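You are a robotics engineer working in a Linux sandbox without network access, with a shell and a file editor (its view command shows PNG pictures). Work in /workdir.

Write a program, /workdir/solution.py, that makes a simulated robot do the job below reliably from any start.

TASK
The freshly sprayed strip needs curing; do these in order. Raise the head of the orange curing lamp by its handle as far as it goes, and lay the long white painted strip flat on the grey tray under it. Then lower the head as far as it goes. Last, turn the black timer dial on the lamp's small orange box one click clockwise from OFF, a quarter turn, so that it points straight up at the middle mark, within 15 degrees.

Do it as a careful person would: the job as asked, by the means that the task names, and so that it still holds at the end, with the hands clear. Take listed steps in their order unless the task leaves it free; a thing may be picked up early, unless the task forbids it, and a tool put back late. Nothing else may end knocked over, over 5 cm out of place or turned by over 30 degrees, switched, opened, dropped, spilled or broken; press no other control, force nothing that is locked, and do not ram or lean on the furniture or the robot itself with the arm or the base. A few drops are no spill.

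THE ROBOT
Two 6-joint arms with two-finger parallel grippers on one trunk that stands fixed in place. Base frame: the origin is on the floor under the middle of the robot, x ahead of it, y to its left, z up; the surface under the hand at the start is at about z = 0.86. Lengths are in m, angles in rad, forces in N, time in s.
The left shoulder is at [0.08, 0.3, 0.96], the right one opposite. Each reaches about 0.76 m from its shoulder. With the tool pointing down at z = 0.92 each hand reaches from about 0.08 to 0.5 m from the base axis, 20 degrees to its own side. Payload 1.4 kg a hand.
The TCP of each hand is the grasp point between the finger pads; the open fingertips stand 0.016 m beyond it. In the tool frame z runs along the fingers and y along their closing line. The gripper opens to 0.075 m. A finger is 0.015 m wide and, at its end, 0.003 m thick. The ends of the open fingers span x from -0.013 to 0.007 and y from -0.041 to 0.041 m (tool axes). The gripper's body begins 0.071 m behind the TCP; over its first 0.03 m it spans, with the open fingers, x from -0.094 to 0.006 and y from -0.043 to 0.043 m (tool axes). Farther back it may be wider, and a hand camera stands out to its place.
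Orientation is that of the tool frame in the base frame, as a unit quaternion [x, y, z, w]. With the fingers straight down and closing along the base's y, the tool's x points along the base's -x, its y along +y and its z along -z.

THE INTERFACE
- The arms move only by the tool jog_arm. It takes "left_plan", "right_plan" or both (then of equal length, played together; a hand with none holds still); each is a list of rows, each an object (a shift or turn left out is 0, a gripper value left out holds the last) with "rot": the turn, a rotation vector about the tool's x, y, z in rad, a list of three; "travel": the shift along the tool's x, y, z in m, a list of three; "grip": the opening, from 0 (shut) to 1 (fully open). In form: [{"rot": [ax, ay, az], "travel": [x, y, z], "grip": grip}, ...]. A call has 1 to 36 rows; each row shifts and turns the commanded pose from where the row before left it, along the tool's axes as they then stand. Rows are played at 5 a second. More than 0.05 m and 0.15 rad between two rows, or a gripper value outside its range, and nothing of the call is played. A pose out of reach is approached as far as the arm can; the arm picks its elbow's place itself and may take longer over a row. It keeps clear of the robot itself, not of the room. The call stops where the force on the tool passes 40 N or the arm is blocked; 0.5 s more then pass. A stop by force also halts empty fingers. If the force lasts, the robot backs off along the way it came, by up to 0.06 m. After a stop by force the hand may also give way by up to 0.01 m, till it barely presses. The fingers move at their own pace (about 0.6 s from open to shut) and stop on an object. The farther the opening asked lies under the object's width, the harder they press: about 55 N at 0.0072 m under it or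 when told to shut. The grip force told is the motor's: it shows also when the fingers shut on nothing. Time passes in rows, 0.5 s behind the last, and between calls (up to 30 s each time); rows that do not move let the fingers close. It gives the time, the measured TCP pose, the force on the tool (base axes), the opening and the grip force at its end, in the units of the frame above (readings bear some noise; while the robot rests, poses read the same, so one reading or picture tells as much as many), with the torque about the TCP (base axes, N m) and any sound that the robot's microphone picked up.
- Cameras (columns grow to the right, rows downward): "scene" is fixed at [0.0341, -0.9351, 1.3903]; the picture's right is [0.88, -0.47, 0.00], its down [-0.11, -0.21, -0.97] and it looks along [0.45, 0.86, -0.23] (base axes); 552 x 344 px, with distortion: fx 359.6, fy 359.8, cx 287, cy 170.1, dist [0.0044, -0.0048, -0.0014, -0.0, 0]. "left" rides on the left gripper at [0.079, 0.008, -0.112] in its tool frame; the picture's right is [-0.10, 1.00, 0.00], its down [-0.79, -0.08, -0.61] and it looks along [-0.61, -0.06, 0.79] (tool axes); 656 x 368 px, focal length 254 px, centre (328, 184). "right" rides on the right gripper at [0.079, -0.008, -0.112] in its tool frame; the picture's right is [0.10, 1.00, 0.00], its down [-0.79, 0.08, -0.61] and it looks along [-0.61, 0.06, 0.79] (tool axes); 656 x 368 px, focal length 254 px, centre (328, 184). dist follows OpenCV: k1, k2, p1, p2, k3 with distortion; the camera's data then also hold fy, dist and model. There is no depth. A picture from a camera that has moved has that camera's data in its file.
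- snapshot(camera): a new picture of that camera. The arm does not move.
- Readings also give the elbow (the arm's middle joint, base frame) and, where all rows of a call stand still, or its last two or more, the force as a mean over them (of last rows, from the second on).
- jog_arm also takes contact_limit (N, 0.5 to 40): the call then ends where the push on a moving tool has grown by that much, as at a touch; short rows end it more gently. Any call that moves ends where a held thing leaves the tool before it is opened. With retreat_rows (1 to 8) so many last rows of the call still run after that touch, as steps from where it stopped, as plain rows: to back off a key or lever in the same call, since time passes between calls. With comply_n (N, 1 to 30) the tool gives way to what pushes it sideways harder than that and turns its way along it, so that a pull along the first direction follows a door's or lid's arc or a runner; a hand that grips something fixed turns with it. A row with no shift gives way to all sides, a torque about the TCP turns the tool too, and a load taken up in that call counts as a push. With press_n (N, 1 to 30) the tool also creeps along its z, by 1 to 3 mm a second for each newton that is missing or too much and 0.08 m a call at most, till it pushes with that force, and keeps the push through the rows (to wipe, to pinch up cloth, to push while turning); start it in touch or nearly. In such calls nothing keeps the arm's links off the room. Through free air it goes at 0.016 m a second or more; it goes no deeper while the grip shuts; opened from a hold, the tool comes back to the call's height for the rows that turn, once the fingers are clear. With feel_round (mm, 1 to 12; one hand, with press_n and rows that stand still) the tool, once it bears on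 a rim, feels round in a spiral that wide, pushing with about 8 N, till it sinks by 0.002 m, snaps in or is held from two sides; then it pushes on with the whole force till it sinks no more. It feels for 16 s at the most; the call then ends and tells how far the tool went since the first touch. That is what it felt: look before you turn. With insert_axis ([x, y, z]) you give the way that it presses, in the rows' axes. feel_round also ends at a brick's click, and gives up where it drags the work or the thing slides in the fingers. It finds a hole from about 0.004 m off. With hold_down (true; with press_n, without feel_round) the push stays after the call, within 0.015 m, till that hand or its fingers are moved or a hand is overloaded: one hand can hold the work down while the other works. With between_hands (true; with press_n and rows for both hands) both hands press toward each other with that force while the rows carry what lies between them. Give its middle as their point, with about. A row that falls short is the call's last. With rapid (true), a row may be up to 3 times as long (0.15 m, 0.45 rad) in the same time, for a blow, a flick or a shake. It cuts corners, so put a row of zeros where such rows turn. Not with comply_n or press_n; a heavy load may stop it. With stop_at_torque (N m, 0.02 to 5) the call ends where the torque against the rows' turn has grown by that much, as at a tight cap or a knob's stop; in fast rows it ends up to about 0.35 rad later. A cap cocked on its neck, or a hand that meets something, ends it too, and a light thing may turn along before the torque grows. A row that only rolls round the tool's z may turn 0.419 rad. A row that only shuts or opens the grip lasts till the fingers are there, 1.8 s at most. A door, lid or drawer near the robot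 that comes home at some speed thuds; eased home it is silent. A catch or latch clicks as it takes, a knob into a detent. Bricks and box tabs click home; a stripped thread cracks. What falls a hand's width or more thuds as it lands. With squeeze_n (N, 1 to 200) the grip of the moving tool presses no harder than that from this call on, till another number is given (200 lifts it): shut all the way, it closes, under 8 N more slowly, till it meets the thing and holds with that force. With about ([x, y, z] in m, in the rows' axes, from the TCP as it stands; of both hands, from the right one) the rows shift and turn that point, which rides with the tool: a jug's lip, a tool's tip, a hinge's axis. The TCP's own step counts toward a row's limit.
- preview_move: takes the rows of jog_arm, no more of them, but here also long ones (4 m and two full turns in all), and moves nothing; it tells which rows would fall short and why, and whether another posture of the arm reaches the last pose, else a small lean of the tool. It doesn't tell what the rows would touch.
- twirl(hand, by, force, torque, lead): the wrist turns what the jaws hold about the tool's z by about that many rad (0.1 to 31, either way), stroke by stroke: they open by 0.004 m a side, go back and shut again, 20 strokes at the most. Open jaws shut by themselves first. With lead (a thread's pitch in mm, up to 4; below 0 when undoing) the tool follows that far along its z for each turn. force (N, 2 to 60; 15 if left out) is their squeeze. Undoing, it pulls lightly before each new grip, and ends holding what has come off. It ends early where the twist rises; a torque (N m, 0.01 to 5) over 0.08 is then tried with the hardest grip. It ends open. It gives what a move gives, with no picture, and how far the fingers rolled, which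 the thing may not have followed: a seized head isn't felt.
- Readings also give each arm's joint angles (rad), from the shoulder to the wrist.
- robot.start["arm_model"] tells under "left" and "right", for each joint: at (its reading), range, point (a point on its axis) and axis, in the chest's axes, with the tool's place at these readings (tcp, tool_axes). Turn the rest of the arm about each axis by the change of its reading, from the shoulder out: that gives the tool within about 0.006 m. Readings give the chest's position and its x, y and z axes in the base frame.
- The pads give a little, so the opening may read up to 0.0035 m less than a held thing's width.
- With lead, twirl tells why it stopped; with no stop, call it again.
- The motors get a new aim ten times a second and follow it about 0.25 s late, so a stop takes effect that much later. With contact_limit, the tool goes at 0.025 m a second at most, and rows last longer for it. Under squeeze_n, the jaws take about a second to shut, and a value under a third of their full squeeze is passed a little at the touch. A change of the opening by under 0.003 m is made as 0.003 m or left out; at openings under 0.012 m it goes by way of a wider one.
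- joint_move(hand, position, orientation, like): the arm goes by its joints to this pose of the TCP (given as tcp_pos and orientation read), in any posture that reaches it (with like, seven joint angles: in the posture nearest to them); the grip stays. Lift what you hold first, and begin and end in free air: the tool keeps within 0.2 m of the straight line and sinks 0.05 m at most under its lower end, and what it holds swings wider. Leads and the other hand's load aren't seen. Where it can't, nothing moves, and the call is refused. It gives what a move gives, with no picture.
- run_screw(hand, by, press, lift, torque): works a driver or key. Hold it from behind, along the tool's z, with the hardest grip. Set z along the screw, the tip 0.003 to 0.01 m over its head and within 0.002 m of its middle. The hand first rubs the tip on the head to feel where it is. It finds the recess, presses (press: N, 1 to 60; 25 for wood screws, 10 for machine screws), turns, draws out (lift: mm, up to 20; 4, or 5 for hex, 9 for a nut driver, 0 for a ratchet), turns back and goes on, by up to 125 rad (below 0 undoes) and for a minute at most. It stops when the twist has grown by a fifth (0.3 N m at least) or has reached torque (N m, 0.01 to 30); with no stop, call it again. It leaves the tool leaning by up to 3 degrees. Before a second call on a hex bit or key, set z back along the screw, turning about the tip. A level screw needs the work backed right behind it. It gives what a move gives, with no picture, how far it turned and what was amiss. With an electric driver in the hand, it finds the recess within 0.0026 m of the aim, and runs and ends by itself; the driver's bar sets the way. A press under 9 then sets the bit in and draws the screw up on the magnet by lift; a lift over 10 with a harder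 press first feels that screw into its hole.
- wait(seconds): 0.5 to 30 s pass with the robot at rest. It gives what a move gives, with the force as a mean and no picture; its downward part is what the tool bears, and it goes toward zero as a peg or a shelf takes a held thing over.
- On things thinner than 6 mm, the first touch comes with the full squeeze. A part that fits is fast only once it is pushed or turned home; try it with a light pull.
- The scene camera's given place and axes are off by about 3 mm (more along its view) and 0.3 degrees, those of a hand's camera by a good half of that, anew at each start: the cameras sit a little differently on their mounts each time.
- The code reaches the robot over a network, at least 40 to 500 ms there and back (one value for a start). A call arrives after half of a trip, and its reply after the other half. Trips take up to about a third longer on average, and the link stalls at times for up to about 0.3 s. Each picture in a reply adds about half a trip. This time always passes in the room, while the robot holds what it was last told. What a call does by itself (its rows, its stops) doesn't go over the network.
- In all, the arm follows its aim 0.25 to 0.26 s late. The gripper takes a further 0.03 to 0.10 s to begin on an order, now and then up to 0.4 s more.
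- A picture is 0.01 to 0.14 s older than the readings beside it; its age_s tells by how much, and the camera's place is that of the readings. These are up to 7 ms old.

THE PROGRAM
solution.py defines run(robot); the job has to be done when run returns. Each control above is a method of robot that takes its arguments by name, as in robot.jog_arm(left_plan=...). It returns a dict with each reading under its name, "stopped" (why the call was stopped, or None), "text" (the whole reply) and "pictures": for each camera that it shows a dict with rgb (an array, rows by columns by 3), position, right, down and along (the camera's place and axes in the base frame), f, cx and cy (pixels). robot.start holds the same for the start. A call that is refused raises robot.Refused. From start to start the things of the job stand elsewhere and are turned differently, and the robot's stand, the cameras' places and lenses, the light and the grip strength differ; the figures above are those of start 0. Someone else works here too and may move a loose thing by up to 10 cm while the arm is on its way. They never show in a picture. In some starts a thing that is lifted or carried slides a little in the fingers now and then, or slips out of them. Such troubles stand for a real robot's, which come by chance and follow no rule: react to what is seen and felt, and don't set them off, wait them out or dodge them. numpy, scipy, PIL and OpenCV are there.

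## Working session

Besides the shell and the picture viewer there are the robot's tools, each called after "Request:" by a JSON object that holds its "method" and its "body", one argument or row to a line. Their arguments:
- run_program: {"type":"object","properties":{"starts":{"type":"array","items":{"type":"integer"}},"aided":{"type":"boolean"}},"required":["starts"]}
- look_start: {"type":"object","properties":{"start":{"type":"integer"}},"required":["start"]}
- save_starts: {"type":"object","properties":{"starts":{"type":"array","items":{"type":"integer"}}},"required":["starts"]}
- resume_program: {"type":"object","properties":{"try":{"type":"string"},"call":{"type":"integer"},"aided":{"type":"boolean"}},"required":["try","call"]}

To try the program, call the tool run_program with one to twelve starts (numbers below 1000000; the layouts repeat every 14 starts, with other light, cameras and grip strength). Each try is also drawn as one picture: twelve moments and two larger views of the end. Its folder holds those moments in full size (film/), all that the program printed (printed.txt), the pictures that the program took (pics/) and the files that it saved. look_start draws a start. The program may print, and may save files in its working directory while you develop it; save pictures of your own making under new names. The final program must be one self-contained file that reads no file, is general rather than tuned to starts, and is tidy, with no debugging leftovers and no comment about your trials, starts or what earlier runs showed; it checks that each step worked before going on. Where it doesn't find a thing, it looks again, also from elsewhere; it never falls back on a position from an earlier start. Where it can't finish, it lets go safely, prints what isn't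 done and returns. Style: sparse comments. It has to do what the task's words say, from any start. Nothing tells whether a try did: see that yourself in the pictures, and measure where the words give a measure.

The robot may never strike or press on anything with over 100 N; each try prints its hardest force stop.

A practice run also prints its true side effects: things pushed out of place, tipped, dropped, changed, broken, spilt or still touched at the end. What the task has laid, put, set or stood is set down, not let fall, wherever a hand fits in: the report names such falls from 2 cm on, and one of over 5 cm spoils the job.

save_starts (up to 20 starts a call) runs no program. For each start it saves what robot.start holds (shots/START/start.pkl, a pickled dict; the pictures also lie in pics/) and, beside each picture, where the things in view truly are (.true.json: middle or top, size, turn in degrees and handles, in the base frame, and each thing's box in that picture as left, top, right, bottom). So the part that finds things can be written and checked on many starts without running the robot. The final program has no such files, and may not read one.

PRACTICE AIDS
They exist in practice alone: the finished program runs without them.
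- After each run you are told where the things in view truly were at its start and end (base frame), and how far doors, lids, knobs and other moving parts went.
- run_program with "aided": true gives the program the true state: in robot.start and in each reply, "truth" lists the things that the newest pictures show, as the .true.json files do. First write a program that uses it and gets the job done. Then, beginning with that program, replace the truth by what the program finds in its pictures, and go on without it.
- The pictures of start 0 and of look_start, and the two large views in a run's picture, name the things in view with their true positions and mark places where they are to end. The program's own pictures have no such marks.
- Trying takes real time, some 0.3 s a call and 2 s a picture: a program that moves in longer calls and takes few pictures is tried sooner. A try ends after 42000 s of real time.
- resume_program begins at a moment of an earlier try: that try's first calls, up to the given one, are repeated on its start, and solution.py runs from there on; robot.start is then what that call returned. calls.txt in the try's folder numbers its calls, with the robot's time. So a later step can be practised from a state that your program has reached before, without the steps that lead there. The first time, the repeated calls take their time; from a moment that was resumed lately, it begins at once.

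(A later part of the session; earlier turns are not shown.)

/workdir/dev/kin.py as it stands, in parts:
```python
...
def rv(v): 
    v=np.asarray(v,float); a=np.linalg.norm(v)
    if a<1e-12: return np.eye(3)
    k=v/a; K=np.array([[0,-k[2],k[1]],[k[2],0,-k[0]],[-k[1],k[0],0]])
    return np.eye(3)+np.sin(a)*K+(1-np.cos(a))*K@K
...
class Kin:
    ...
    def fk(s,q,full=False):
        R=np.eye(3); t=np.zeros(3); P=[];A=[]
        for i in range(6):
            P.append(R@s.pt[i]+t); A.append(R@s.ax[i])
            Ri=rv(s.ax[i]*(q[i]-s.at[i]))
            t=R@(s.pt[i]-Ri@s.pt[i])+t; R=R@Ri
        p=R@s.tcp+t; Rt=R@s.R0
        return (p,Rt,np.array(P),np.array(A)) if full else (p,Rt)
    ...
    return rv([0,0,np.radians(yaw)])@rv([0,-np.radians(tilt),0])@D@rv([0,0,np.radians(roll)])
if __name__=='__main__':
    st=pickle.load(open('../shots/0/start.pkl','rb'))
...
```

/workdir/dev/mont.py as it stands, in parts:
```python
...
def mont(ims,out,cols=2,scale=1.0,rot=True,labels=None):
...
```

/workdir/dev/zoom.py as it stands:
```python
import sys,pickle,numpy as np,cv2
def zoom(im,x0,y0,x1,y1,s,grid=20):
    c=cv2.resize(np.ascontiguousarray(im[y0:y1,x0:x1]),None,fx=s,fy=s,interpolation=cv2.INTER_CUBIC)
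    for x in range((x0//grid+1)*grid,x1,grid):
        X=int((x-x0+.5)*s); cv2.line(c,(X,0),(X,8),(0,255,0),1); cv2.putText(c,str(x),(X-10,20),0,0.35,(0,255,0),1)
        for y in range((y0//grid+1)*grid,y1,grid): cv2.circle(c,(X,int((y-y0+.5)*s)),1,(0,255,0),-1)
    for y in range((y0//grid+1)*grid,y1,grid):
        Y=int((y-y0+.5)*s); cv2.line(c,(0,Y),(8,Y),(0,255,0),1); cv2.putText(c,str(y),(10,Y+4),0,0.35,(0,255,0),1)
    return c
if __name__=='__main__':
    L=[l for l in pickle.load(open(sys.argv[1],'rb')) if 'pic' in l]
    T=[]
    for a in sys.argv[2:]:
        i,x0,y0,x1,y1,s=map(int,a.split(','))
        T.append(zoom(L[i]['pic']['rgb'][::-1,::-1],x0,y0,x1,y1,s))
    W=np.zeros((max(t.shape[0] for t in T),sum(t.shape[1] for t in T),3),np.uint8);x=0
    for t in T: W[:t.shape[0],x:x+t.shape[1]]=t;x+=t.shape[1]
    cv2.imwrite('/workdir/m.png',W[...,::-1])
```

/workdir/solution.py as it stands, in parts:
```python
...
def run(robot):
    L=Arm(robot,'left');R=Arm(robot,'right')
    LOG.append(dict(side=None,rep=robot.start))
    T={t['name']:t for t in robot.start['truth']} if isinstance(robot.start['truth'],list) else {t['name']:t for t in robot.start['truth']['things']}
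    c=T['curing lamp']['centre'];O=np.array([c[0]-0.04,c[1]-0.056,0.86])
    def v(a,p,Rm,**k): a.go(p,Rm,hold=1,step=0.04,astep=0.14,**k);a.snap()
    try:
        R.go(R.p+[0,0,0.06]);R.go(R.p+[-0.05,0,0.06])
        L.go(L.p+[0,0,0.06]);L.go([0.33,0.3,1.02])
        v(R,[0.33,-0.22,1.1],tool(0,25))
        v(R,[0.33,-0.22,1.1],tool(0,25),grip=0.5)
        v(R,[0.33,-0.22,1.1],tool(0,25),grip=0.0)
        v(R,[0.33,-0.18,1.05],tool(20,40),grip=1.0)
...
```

View /workdir/m.png

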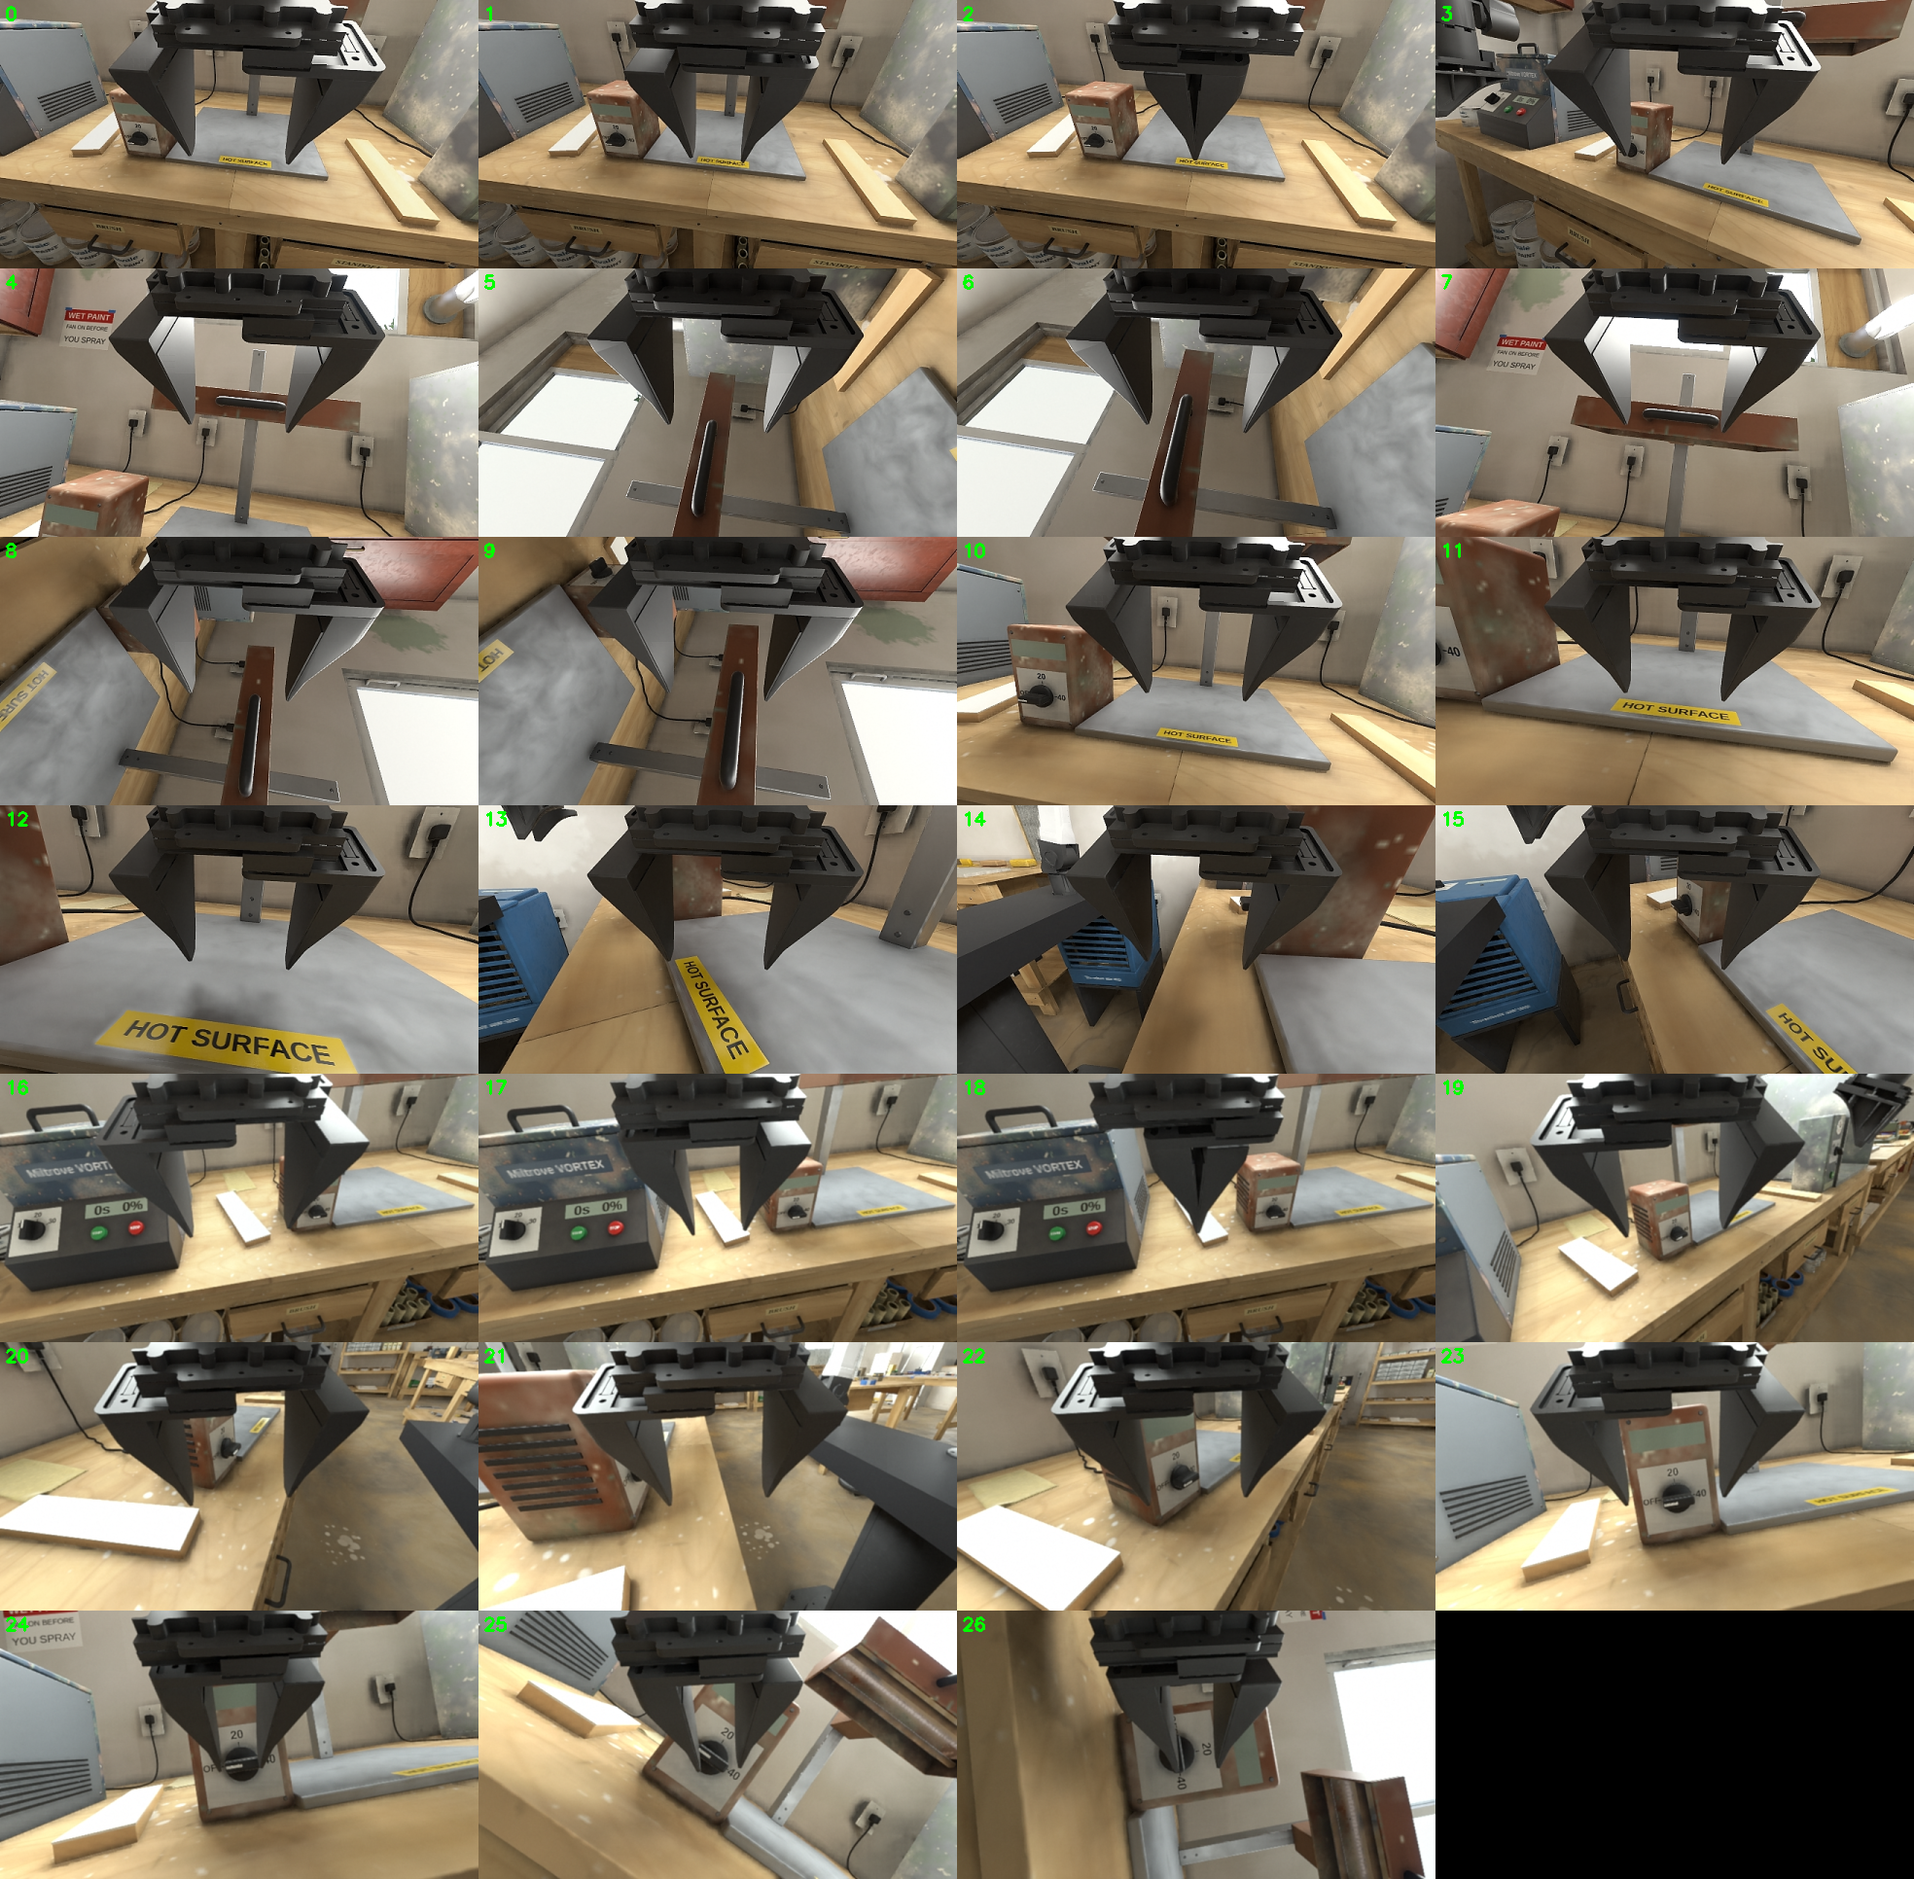

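```bash
cd /workdir/dev; python3 - <<'EOF'
import pickle,cv2,numpy as np
from zoom import zoom
L=[l for l in pickle.load(open('../runs/004_start11/log.pkl','rb')) if 'pic' in l]
g=lambda i:(np.clip(L[i]['pic']['rgb'][::-1,::-1]/255.,0,1)**0.6*255).astype(np.uint8)
print([L[i]['rep']['right_grip_width'] for i in range(3)])
W=np.vstack([zoom(g(0),120,0,560,235,4),zoom(g(2),120,0,560,235,4)])
cv2.imwrite('../m.png',W[...,::-1])
from scipy.spatial.transform import Rotation as Rot
for i in (0,16):
    l=L[i];s=l['side'];R=Rot.from_quat(l['rep'][s+'_orientation']).as_matrix();p=np.array(l['rep'][s+'_tcp_pos'])
    print(s,R.T@(l['pic']['position']-p),R.T@l['pic']['right'],R.T@l['pic']['down'],R.T@l['pic']['along'])
EOF
```

```text
[0.075, 0.038, 0.0]
right [ 0.07897848 -0.00820859 -0.11266703] [ 9.59449484e-02  9.95343766e-01 -6.81600812e-05] [-0.78752422  0.07596078 -0.61161935] [-0.60871417  0.05874707  0.7912236 ]
left [ 0.07912975  0.00782464 -0.11194435] [-0.09661556  0.99530898 -0.00107921] [-0.78656654 -0.07707245 -0.61261581] [-0.60981116 -0.05825542  0.7903056 ]
```

View /workdir/m.png

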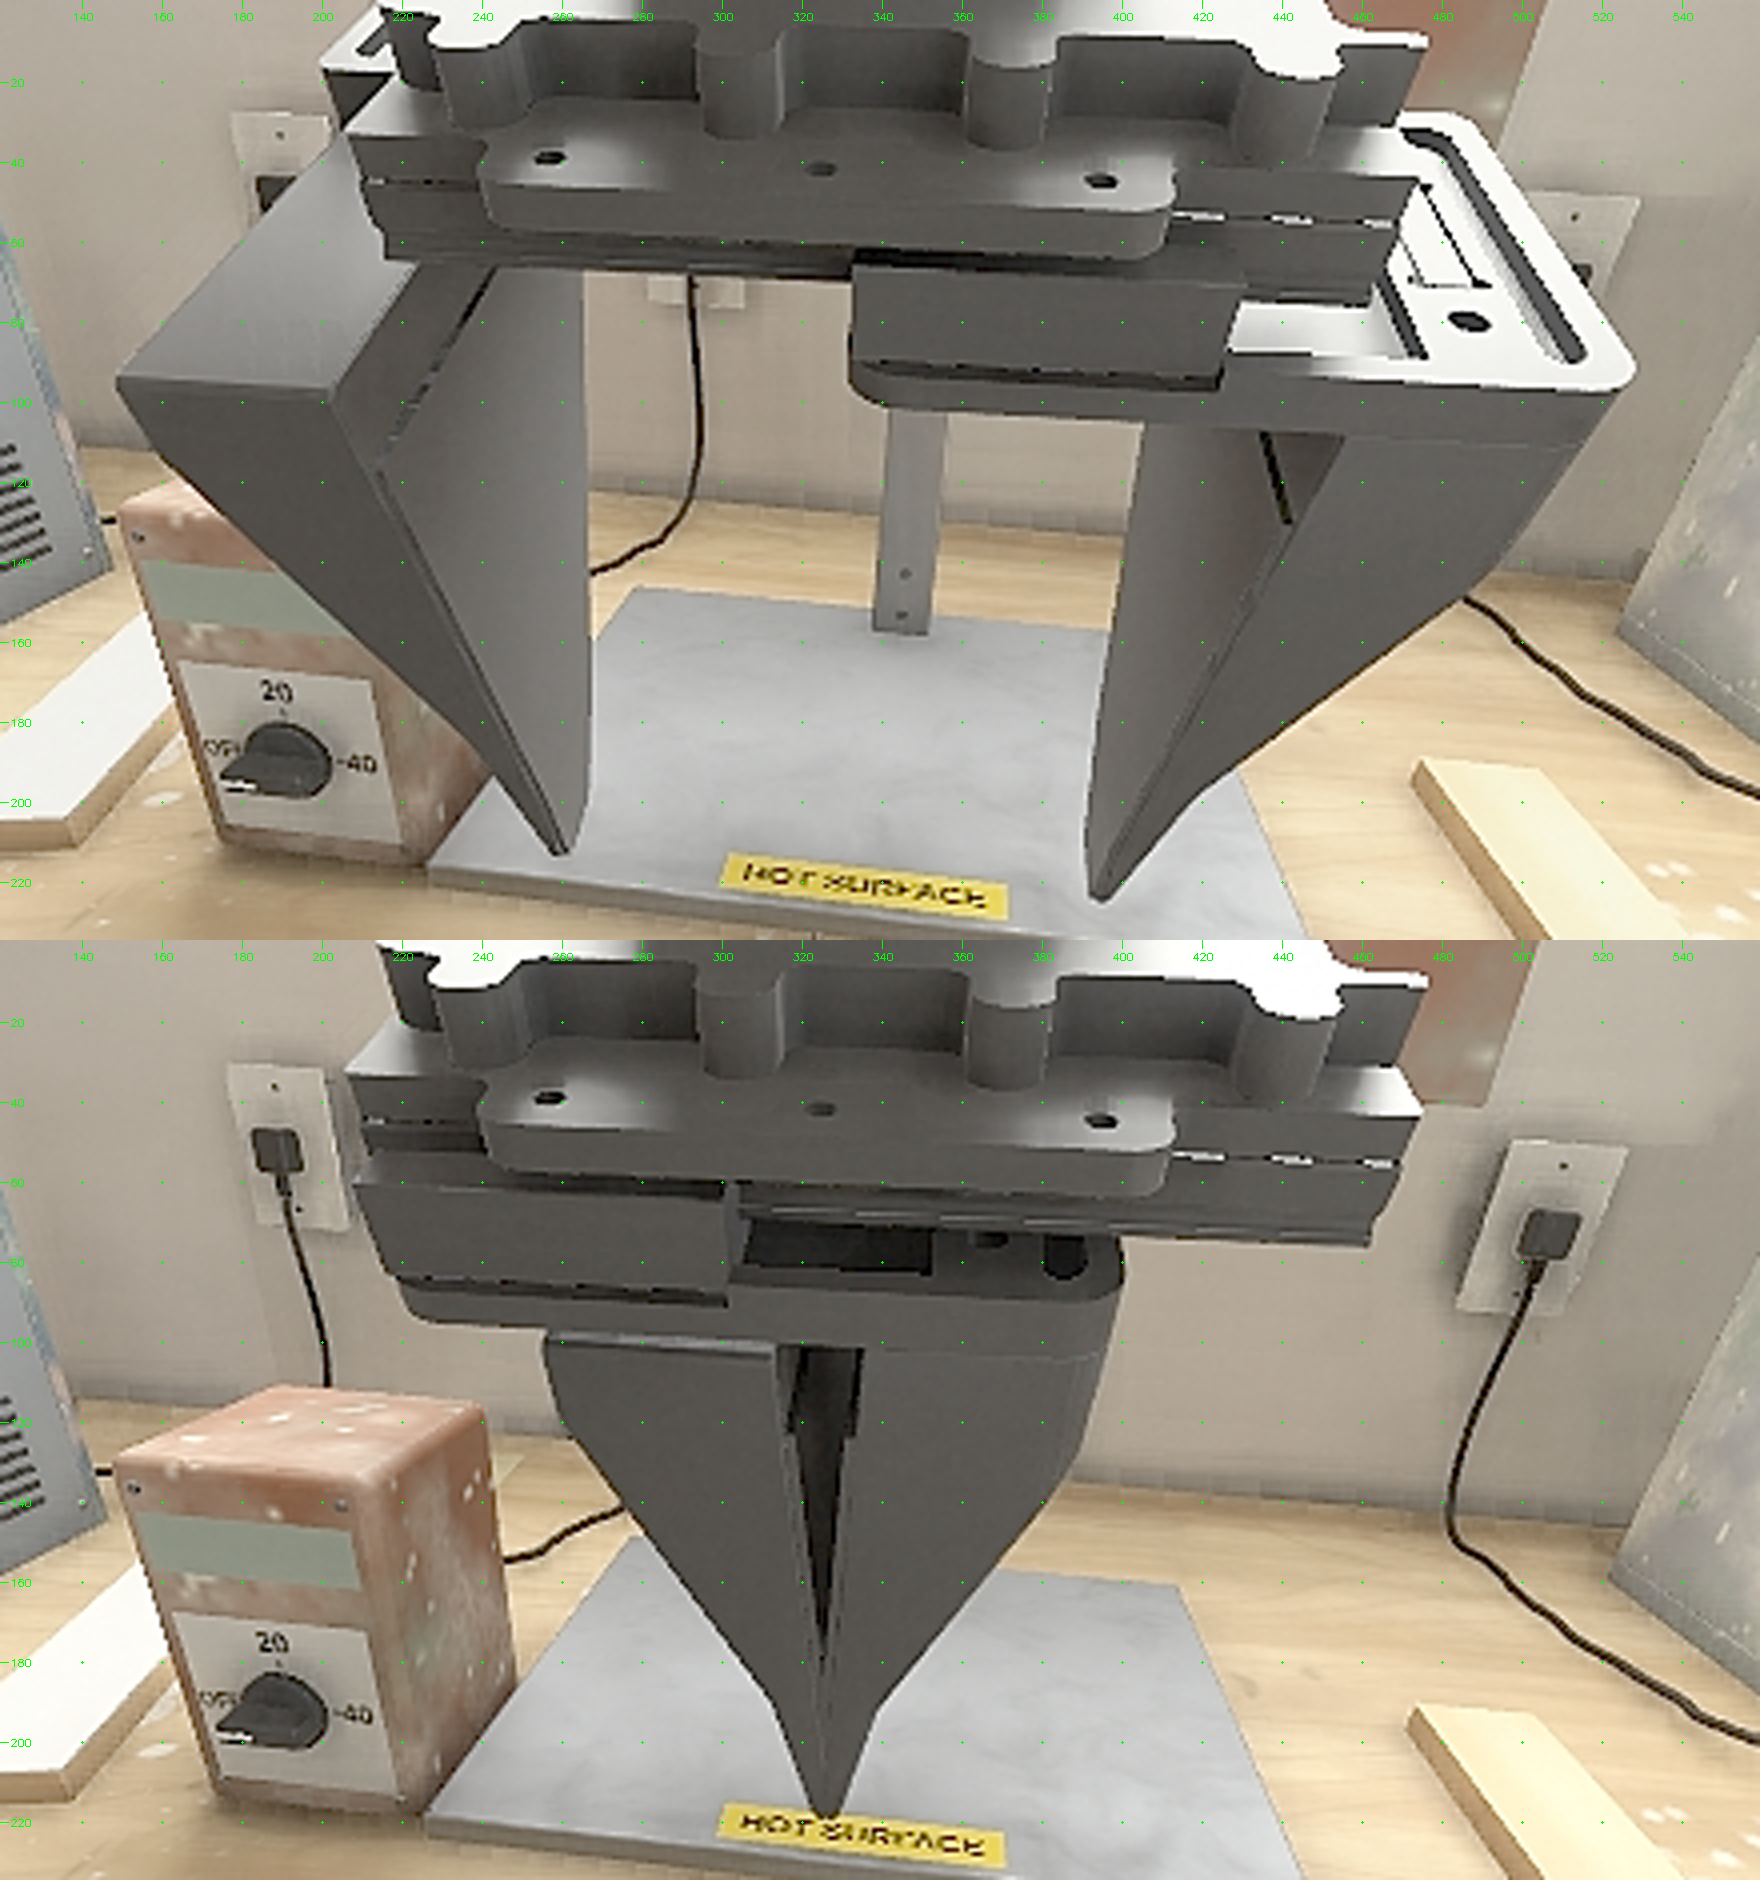

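```bash
cd /workdir/dev; python3 - <<'EOF'
import numpy as np
np.set_printoptions(precision=4,suppress=True)
c=np.array([0.079,-0.008,-0.112]);R=np.array([[-0.0965,-0.9953,0],[0.787,-0.0763,0.612],[-0.609,0.059,0.791]]).T
def ray(X,Y): return R@np.array([(120+X/4-.5-327.5)/254.1,(Y/4-.5-183.5)/254.1,1])
def tri(a,b,sg):
    r1,r2=ray(*a),ray(*b);t=np.linalg.lstsq(np.c_[r1,-r2],np.array([0,sg*.0375,0]),rcond=None)[0]
    return c+r1*t[0]
for n,a,b,sg in [('tip',(558,855),(820,878),1),('knee',(450,722),(774,760),1),('upknee',(165,460),(558,468),1),('corner',(116,380),(543,398),1),('in',(330,390),(775,412),1),
  ('tip',(1102,901),(832,878),-1),('knee',(1200,792),(876,765),-1),('upknee',(1500,570),(1050,550),-1),('pl',(1636,370),(1124,335),-1),('pl2',(1588,448),(1107,420),-1),('plin',(850,375),(397,335),-1)]:
    print(n,tri(a,b,sg))
def onplane(X,Y,ax,v):
    r=ray(X,Y);return c+r*(v-c[ax])/r[ax]
print('inner far edge L',[onplane(X,Y,1,.0375) for X,Y in [(570,850),(588,800),(592,720),(583,275)]])
print('inner far edge R',[onplane(X,Y,1,-.0375) for X,Y in [(1090,895),(1085,825),(1143,425)]])
print('plate far',onplane(1470,118,1,-.069))
EOF
python3 -c "
from PIL import Image
im=Image.open('/workdir/runs/004_start9/film.png');print(im.size)"; ls /workdir/runs/004_start9/film
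```

```text
tip [0.008  0.0381 0.0128]
knee [ 0.0112  0.0424 -0.0211]
upknee [ 0.007   0.0615 -0.0528]
corner [ 0.0077  0.0607 -0.0617]
in [ 0.0085  0.041  -0.0625]
tip [ 0.0078 -0.0386  0.0131]
knee [ 0.0085 -0.0439 -0.0152]
upknee [ 0.0105 -0.0578 -0.0529]
pl [ 0.0062 -0.0607 -0.0691]
pl2 [ 0.0066 -0.0609 -0.0625]
plin [ 0.0062 -0.0024 -0.0651]
inner far edge L [array([0.0055, 0.0375, 0.0154]), array([-0.0042,  0.0375,  0.0168]), array([-0.0133,  0.0375,  0.0084]), array([-0.0481,  0.0375, -0.0428])]
inner far edge R [array([ 0.0058, -0.0375,  0.0152]), array([-0.0062, -0.0375,  0.0155]), array([-0.0377, -0.0375, -0.0318])]
plate far [-0.0558 -0.069  -0.0628]
(1280, 1000)
00_0s.png
01_5s.png
02_10s.png
03_17s.png
04_26s.png
05_31s.png
06_42s.png
07_48s.png
08_53s.png
09_59s.png
10_65s.png
11_69s.png
```

View /workdir/runs/004_start9/film.png

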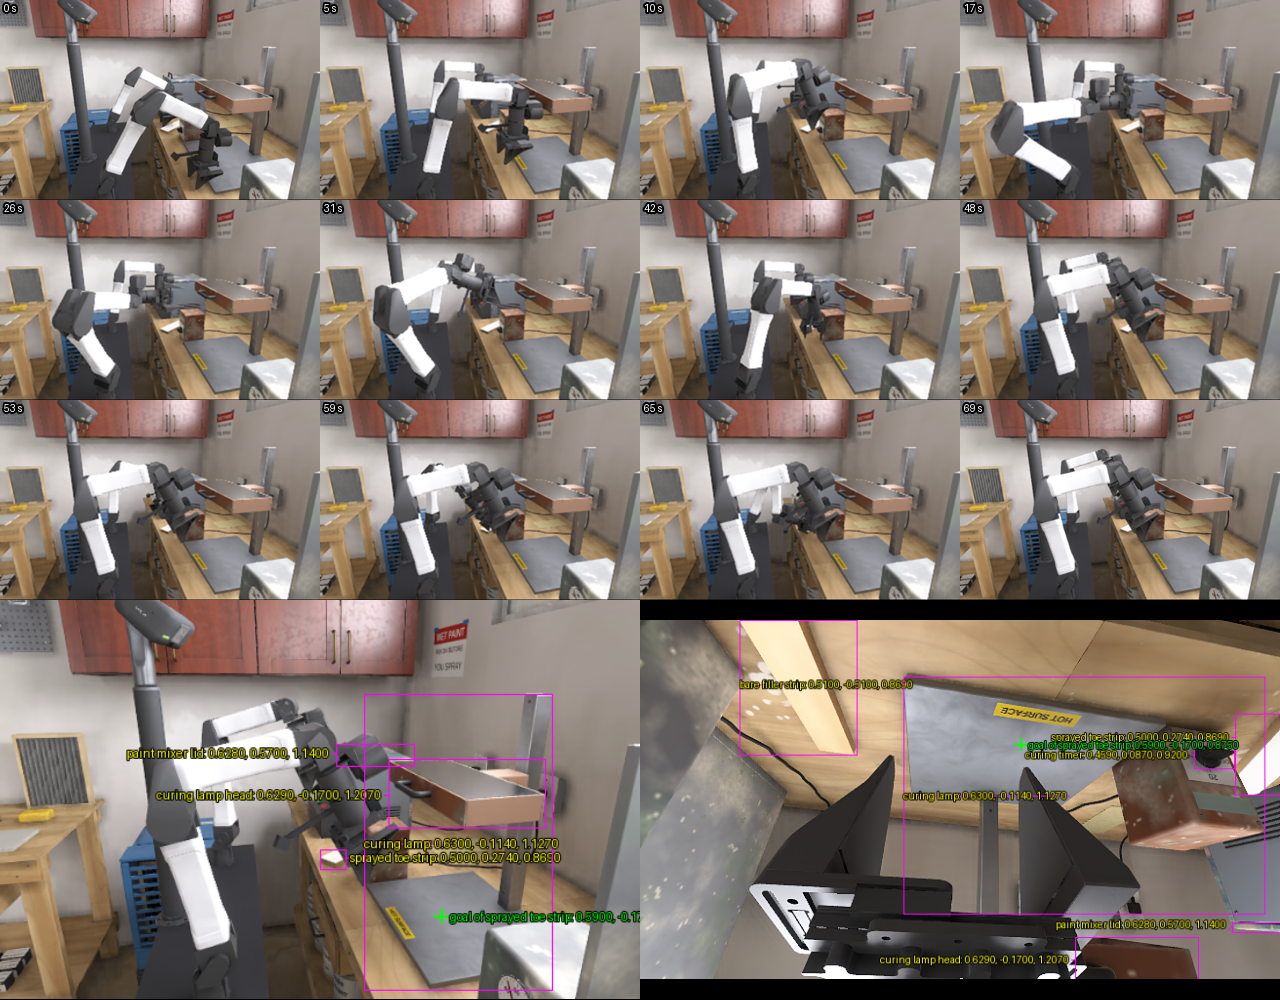

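```bash
cd /workdir/dev; cat > fit0.py <<'EOF'
import numpy as np, cv2, pickle
from kin import rv, logR, Kin
from scipy.spatial.transform import Rotation as Rot
np.set_printoptions(precision=2,suppress=True,linewidth=170)
RNG=np.random.default_rng(0)
def sample(img,uv):
    sh=uv.shape[:-1]; m=uv.reshape(-1,sh[-1],2).astype(np.float32)
    o=cv2.remap(img,m,None,cv2.INTER_LINEAR,borderMode=cv2.BORDER_REPLICATE)
    return o.reshape(*sh,-1)
def finger_parts(w):
    h=w/2;parts=[np.array([[x,y,z] for x in(.008,-.094) for y in(-.044,.044) for z in(-.07,-.101)])]
    for s in(1,-1):
        parts.append(np.array([[.008,0,.017],[-.008,0,.017],[.008,.003,.017],[.009,.006,-.018],[-.03,0,-.018],[.008,0,-.018]])*[1,s,1]+[0,s*h,0])
        parts.append(np.array([[.009,.006,-.018],[-.03,0,-.018],[.008,0,-.018],[.009,.024,-.052],[.008,.024,-.07],[.008,0,-.07],[-.07,0,-.07],[-.07,.024,-.07]])*[1,s,1]+[0,s*h,0])
    return parts
class Pic:
    def __init__(s,l):
        p=l['pic'];side=l['side'];rep=l['rep']
        s.raw=p['rgb'];rgb=p['rgb'].astype(np.float32);s.f=p['f'];s.c=np.array([p['cx'],p['cy']])-.5
        s.rgb=cv2.GaussianBlur(rgb,(0,0),.7)
        lg=np.log(s.rgb+8);s.feat=np.dstack([lg.mean(2),lg[...,0]-lg[...,2],lg[...,0]-lg[...,1]])
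        s.p=np.array(rep[side+'_tcp_pos']);s.R=Rot.from_quat(rep[side+'_orientation']).as_matrix()
        s.cR=s.R.T@Rot.from_matrix(np.array([p['right'],p['down'],p['along']]).T).as_matrix();s.cp=s.R.T@(p['position']-s.p)
        s.q=np.array(rep[side+'_joint angles'])[[0,1,3,4,5,6]];s.w=rep[side+'_grip_width'];s.side=side
        m=np.zeros(rgb.shape[:2],np.uint8)
        sg=1 if side=='left' else -1
        parts=finger_parts(s.w)+[np.array([[x,sg*(s.w/2+y),z] for x in(.008,-.01) for y in(-.037,.024) for z in(-.062,-.075)])]
        for P in parts:
            cv2.fillConvexPoly(m,cv2.convexHull(s.pix((P-s.cp)@s.cR).round().astype(np.int32)),1)
        m=cv2.dilate(m,np.ones((15,15),np.uint8));m[:3]=m[-3:]=1;m[:,:3]=m[:,-3:]=1
        s.hidden=m.astype(np.float32)
    def pix(s,C): return C[...,:2]/np.maximum(C[...,2:],1e-3)*s.f+s.c
def seg(a,b,out,w,name,step=.006,trim=.003):
    a,b=np.array(a,float),np.array(b,float);L=np.linalg.norm(b-a);t=(b-a)/L
    n=int(np.clip(L/step,4,30));P=a+np.linspace(trim,L-trim,n)[:,None]*t
    return dict(P=P,T=t,D=np.array(out,float),W=np.array(w,float),name=name)
def rect(c,u,v,w,name,skip=(),**k):
    c,u,v=map(lambda a:np.array(a,float),(c,u,v));o=[]
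    for i,(a,b) in enumerate([(u,v),(-u,v),(v,u),(-v,u)]):
        if i not in skip:o.append(seg(c+a-b,c+a+b,a/np.linalg.norm(a),w,name+str(i),**k))
    return o
def outline(lo,hi,eye,w,name,**k):
    lo,hi=np.array(lo,float),np.array(hi,float);B=[lo,hi];o=[];I=np.eye(3)
    seen=lambda ax,s:eye[ax]>hi[ax] if s else eye[ax]<lo[ax]
    for ax in range(3):
        i,j=[a for a in range(3) if a!=ax]
        for si in(0,1):
            for sj in(0,1):
                if seen(i,si)!=seen(j,sj):
                    a=lo.copy();a[i]=B[si][i];a[j]=B[sj][j];b=a.copy();b[ax]=hi[ax]
                    if b[2]<0.016: continue
                    o.append(seg(a,b,I[i]*(2*si-1)+I[j]*(2*sj-1),w,f'{name}{ax}{si}{sj}',**k))
    return o
G=dict(pf=-0.13,pb=0.20,pw=0.2,lf=-0.1213,lb=-0.0959,lw=0.066,nw=0.043,dw=0.045,dt=0.1485,db=0.1226,cx=0.172,cd=.04,cw=0.019,hf=-0.078,hb=0.08,hw=0.18,ht=0.365,hl=0.316,F=-.12,bt=.17,bb=0.0,bw=.055,Y=.257,nz=.06,top=.535)
def lamp_edges(eye,g=G,up=0):
    Y=g['Y'];F=g['F']
    E=rect([(g['lf']+g['lb'])/2,0,.015],[(g['lb']-g['lf'])/2,0,0],[0,g['lw'],0],[0,2,0],'label')
    E+=rect([(g['pf']+g['pb'])/2,0,.015],[(g['pb']-g['pf'])/2,0,0],[0,g['pw'],0],[0.1,-4,0],'plate')
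    if eye[0]<F-.03:
        E+=rect([F,Y,g['nz']],[0,g['nw'],0],[0,0,g['nw']],[1,-2,-4],'panel')
        E+=rect([F,Y,(g['dt']+g['db'])/2],[0,g['dw'],0],[0,0,(g['dt']-g['db'])/2],[0,0,-5],'disp')
    col=([g['cx'],-g['cw'],.015],[g['cx']+g['cd'],g['cw'],g['top']]);head=([g['hf'],-g['hw'],g['hl']+up],[g['hb'],g['hw'],g['ht']+up])
    E+=outline(*col,eye,[0,-6,0],'col',step=.015)
    E+=outline(*head,eye,[-.5,0,4],'head',step=.012)
    boxes=[col,head,([F,Y-g['bw'],0],[g['bb'],Y+g['bw'],g['bt']]),([-.123,-.06,.332+up],[-.08,.06,.348+up]),([F-.026,Y-.02,.04],[F,Y+.02,.08])]
    return E,boxes
def pack(E):
    n=[len(e['P']) for e in E];r=lambda k:np.repeat([e[k] for e in E],n,0)
    return dict(P=np.vstack([e['P'] for e in E]),T=r('T'),D=r('D'),W=r('W'),id=np.repeat(np.arange(len(E)),n),names=[e['name'] for e in E])
def blocked(eye,P,boxes):
    d=P-eye;d[np.abs(d)<1e-9]=1e-9;o=np.zeros(len(P),bool);L=np.linalg.norm(d,axis=1)
    for lo,hi in boxes:
        a=(np.array(lo)+.001-eye)/d;b=(np.array(hi)-.001-eye)/d
        t0=np.minimum(a,b).max(1);t1=np.maximum(a,b).min(1);o|=(t0<t1)&(t0>0)&(t0<1-.004/L)
    return o
def camera(pic,x,O):
    R=rv(x[3:6])@pic.R;return R@pic.cR,pic.p+x[:3]+R@pic.cp-O
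def match(pic,uv,n,W,reach):
    t=n[:,::-1]*[1,-1];s=np.arange(-reach-3,reach+3.1,.5)
    g=uv[:,None,None]+s[None,:,None,None]*n[:,None,None]+np.array([-1.5,0,1.5])[None,None,:,None]*t[:,None,None]
    g=g.reshape(len(uv),-1,2)
    F=(sample(pic.feat,g).reshape(len(uv),-1,3,3).mean(2)*W[:,None]).sum(2);C=sample(pic.rgb,g).reshape(len(uv),-1,3,3).mean(2)
    resp=F[:,3:-9]-F[:,9:-3];sc=s[6:-6]
    k=np.argmax(resp*(1-.3*(sc/reach)**2),1);i=np.arange(len(uv));strength=resp[i,k];k=k+6
    d=C[i,k-5]-C[i,k+5];prof=(C*d[:,None]).sum(2);gr=np.zeros_like(prof);gr[:,1:-1]=prof[:,:-2]-prof[:,2:]
    kk=k+np.argmax(gr[i[:,None],k[:,None]+np.arange(-3,4)],1)-3
    a,b,c=gr[i,kk-1],gr[i,kk],gr[i,kk+1]
    return s[kk]+.5*np.clip(.5*(a-c)/np.minimum(a-2*b+c,-1e-6),-1,1),strength
def align(pic,O,x0,cov,g=G,up=0,coarse=True):
    x=x0.copy();Ci=np.linalg.inv(cov)
    def lin(x):
        R,c=camera(pic,x,O);E,boxes=lamp_edges(c,g,up);M=pack(E)
        pr=lambda P,x:(lambda R,c:pic.pix((P-c)@R))(*camera(pic,x,O))
        uv=pr(M['P'],x);t=pr(M['P']+M['T']*1e-4,x)-uv;t/=np.linalg.norm(t,axis=1)[:,None]+1e-12;n=t[:,::-1]*[1,-1]
        n*=np.sign(((pr(M['P']+M['D']*1e-4,x)-uv)*n).sum(1))[:,None]
        ok=(((M['P']-c)@R)[:,2]>.03)&(sample(pic.hidden,np.clip(uv,-9,999)[None])[0,:,0]<.5)&~blocked(c,M['P'],boxes)
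        J=np.stack([(pr(M['P'][ok],x+e*1e-5)-uv[ok])/1e-5 for e in np.eye(len(x))],2)
        return uv[ok],n[ok],J,M['W'][ok],M['id'][ok],M,ok
    if coarse:
        X=RNG.multivariate_normal(x0,cov,1500);Lc=np.linalg.cholesky(cov)
        for it,s in enumerate([7,7,6,5,4,4,3,3,2,2]):
            uv,n,J,W,id,M,ok=lin(x)
            if len(uv)<10: return None
            F=cv2.GaussianBlur(pic.feat,(0,0),s/2.5);U=uv+np.einsum('nij,kj->kni',J,X-x)
            r=((sample(F,U-s*n)-sample(F,U+s*n))*W).sum(2)
            w=1/np.sqrt(np.bincount(id)[id]);sc=(np.tanh(np.maximum(r,0))*(1-sample(pic.hidden,U)[...,0]))@w/w.sum()-.004*np.einsum('ki,ij,kj->k',X-x0,Ci,X-x0)
            top=X[np.argsort(-sc)[:40]];x=top[0]
            X=top[RNG.integers(0,40,1500)]+RNG.multivariate_normal(0*x0,.35*np.cov(top.T)+1e-4*cov,1500);X[0]=x
    for reach in(5,4,3,2,2):
        uv,n,J,W,id,M,ok=lin(x)
        if len(uv)<10: return None
        off,st=match(pic,uv,n,W,reach);A=np.einsum('ni,nij->nj',n,J);dx=np.zeros(len(x))
        base=(st>.25)/(.3**2*(1+np.bincount(id)[id]/3))
        for k in range(5):
            r=off-A@dx;w=base/(1+(r/(reach/4))**2)**2
            H=A.T@(A*w[:,None])+Ci;dx=np.linalg.solve(H,A.T@(w*off)-Ci@(x-x0))
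        x=x+dx
    good=(st>.25)&(np.abs(r)<1)
    return dict(x=x,cov=np.linalg.inv(H),q=good.mean(),n=len(uv),uv=uv,good=good,r=r,id=id,M=M,ok=ok,nrm=n,off=off,st=st)
def draw(pic,f):
    im=pic.raw.copy()
    if f:
        for u,g in zip(f['uv'],f['good']): cv2.circle(im,tuple((u*16).round().astype(int)),16,(0,255,0) if g else (255,0,255),-1,cv2.LINE_AA,4)
    return im
def load(run):
    L=pickle.load(open(f'../runs/{run}/log.pkl','rb'));st=L[0]['rep']
    c=[t for t in st['truth'] if t['name']=='curing lamp'][0]['centre']
    return st,np.array([c[0]-.04,c[1]-.056,.86]),[Pic(l) for l in L if 'pic' in l]
if __name__=='__main__':
    import sys;from mont import mont
    out={}
    for run in sys.argv[1:]:
        st,O,pics=load(run);ims=[];K={s:Kin(st,s) for s in('left','right')};print(run)
        for i,pic in enumerate(pics):
            f=align(pic,O,np.zeros(6),np.diag([.008]*3+[.045]*3)**2);ims.append(draw(pic,f));out[run,i]=f
            if f:
                p,R,P,A=K[pic.side].fk(pic.q,True);J=np.vstack([np.cross(A,p-P).T,A.T])
                sd=np.sqrt(np.diag(f['cov']))
                print('%2d %s q%.2f n%3d'%(i,pic.side[0],f['q'],f['n']),(f['x'][:3]*1000).round(1),np.degrees(f['x'][3:]),'sd %.1f %.2f'%(sd[:3].max()*1000,np.degrees(sd[3:].max())),'dq',np.degrees(np.linalg.solve(J,f['x'])))
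        mont(ims,f'../m.png',cols=4,scale=.75)
    pickle.dump(out,open('fits.pkl','wb'))
EOF
time python3 fit0.py 004_start11
```

```text
004_start11
 0 r q0.94 n195 [-0.1 -0.8  1.4] [-1.3   2.89  0.9 ] sd 1.3 0.14 dq [-0.04  3.09 -3.95  3.88 -0.06 -1.  ]
 1 r q0.94 n205 [-0.4 -1.   1. ] [-1.24  2.83  0.94] sd 1.3 0.14 dq [-0.1   2.88 -3.62  3.68 -0.14 -1.08]
 2 r q0.88 n215 [-0.2 -0.7  1.9] [-1.34  2.94  0.88] sd 1.2 0.16 dq [-0.    3.18 -4.19  4.1  -0.02 -0.96]
 3 r q0.91 n230 [-0.3 -3.7 -3.4] [-1.92  2.25  0.93] sd 0.7 0.11 dq [-0.57  1.95 -1.79  2.6  -0.35 -1.66]
 4 r q0.84 n172 [ 0.9  0.9 -5.3] [-1.99  2.95  1.06] sd 0.6 0.10 dq [ 0.11  2.5  -3.18  3.76 -0.3  -1.38]
 5 r q0.73 n160 [  7.3   0.9 -10.8] [-1.88  2.87  0.29] sd 0.6 0.11 dq [-0.24  1.75 -1.68  2.83 -0.54 -1.47]
 6 r q0.72 n145 [  6.6   1.5 -11.7] [-1.85  3.05  0.73] sd 0.7 0.14 dq [-0.3   1.56 -1.82  3.35 -1.02 -1.47]
 7 r q0.87 n125 [ 2.   0.6 -9.3] [-1.99  2.25  0.28] sd 1.0 0.18 dq [ 0.3   1.5  -0.91  1.83  0.45 -1.17]
 8 r q0.70 n193 [ 7.8  3.  -8.2] [-2.74  2.23  0.29] sd 0.5 0.09 dq [-0.32  1.79 -1.16  1.87 -0.6  -1.6 ]
 9 r q0.59 n180 [ 7.   9.2 -9. ] [-2.5   2.44 -0.89] sd 0.6 0.10 dq [ 1.42  2.6  -2.23  2.28  2.31 -1.44]
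10 r q0.95 n259 [-1.4 -1.2 -4. ] [-1.43  2.67  1.27] sd 0.4 0.08 dq [-0.1   1.84 -2.23  3.08 -0.36 -1.52]
11 r q0.80 n161 [-2.3 -0.7 -4.2] [-1.18  2.77  1.05] sd 0.2 0.07 dq [ 0.05  1.89 -2.97  3.88 -0.06 -1.18]
12 r q0.85 n107 [-1.6 -0.9 -4.8] [-0.9   2.49  1.16] sd 0.1 0.07 dq [-0.05  2.82 -5.03  4.69 -0.29 -1.28]
13 r q0.84 n 92 [-0.1 -2.  -3.3] [-0.29  2.58  1.25] sd 0.4 0.11 dq [ -0.26   6.37 -11.79   8.66  -0.42  -1.59]
14 r q1.00 n 24 [ 1.3 -2.  -2.6] [-1.6   1.81  0.99] sd 6.9 2.01 dq [-0.01  3.76 -6.26  5.25  0.65 -1.22]
15 r q0.85 n 81 [ 3.5 -6.  -3.2] [-0.74  2.46  1.75] sd 0.9 0.13 dq [-1.02  3.75 -5.64  5.02 -0.96 -2.67]
16 l q0.86 n167 [-1.4  5.  -0.3] [ 2.46  1.41 -2.46] sd 1.7 0.19 dq [ 0.12  1.16 -1.32  1.84  0.97 -2.98]
17 l q0.84 n237 [-4.2  1.9 -1. ] [ 2.49  1.33 -1.78] sd 0.9 0.14 dq [ 1.06  0.66 -0.71  1.79  1.65 -1.49]
18 l q0.83 n256 [-4.5  1.6 -1. ] [ 2.53  1.29 -1.74] sd 0.9 0.13 dq [ 1.17  0.59 -0.63  1.76  1.75 -1.37]
19 l q0.85 n158 [ 1.6  2.6 -1. ] [ 3.45  0.88 -1.38] sd 1.5 0.15 dq [ 0.89  2.08 -2.38  2.53  2.11 -2.05]
20 l q0.86 n118 [ 2.5  2.  -0.7] [ 2.03  0.63 -2.67] sd 1.8 0.44 dq [ 0.35  2.05 -3.14  2.82  1.24 -2.78]
21 l q0.86 n 37 [-2.7 16.9 11.7] [ 2.66  0.36 -1.95] sd 2.0 0.44 dq [-1.14  0.22 -3.44  5.82  1.96 -3.71]
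22 l q0.97 n 89 [ 1.1  6.  -3.6] [ 3.02  0.14 -1.77] sd 1.1 0.26 dq [ 0.11  1.21 -1.53  2.15  1.67 -2.78]
23 l q0.92 n200 [ 0.8  7.3 -4.7] [ 4.27  1.3  -1.78] sd 0.4 0.13 dq [-0.24  1.4  -1.77  2.52  0.74 -3.51]
24 l q0.72 n163 [ 0.6  6.3 -7.1] [ 4.78  0.67 -0.51] sd 0.4 0.10 dq [ 0.2   1.42 -1.13  1.63  1.97 -3.12]
25 l q0.58 n176 [  0.9   3.  -11.9] [ 4.28  0.53 -0.88] sd 0.3 0.13 dq [ 0.1   1.12 -1.24  2.51  0.76 -3.56]
26 l q0.66 n159 [  5.3  -1.9 -12.2] [3.53 0.17 0.72] sd 0.3 0.09 dq [ 0.27  0.71 -1.2   2.71  0.98 -3.31]
real	0m23.592s
user	0m20.174s
sys	0m4.028s
```

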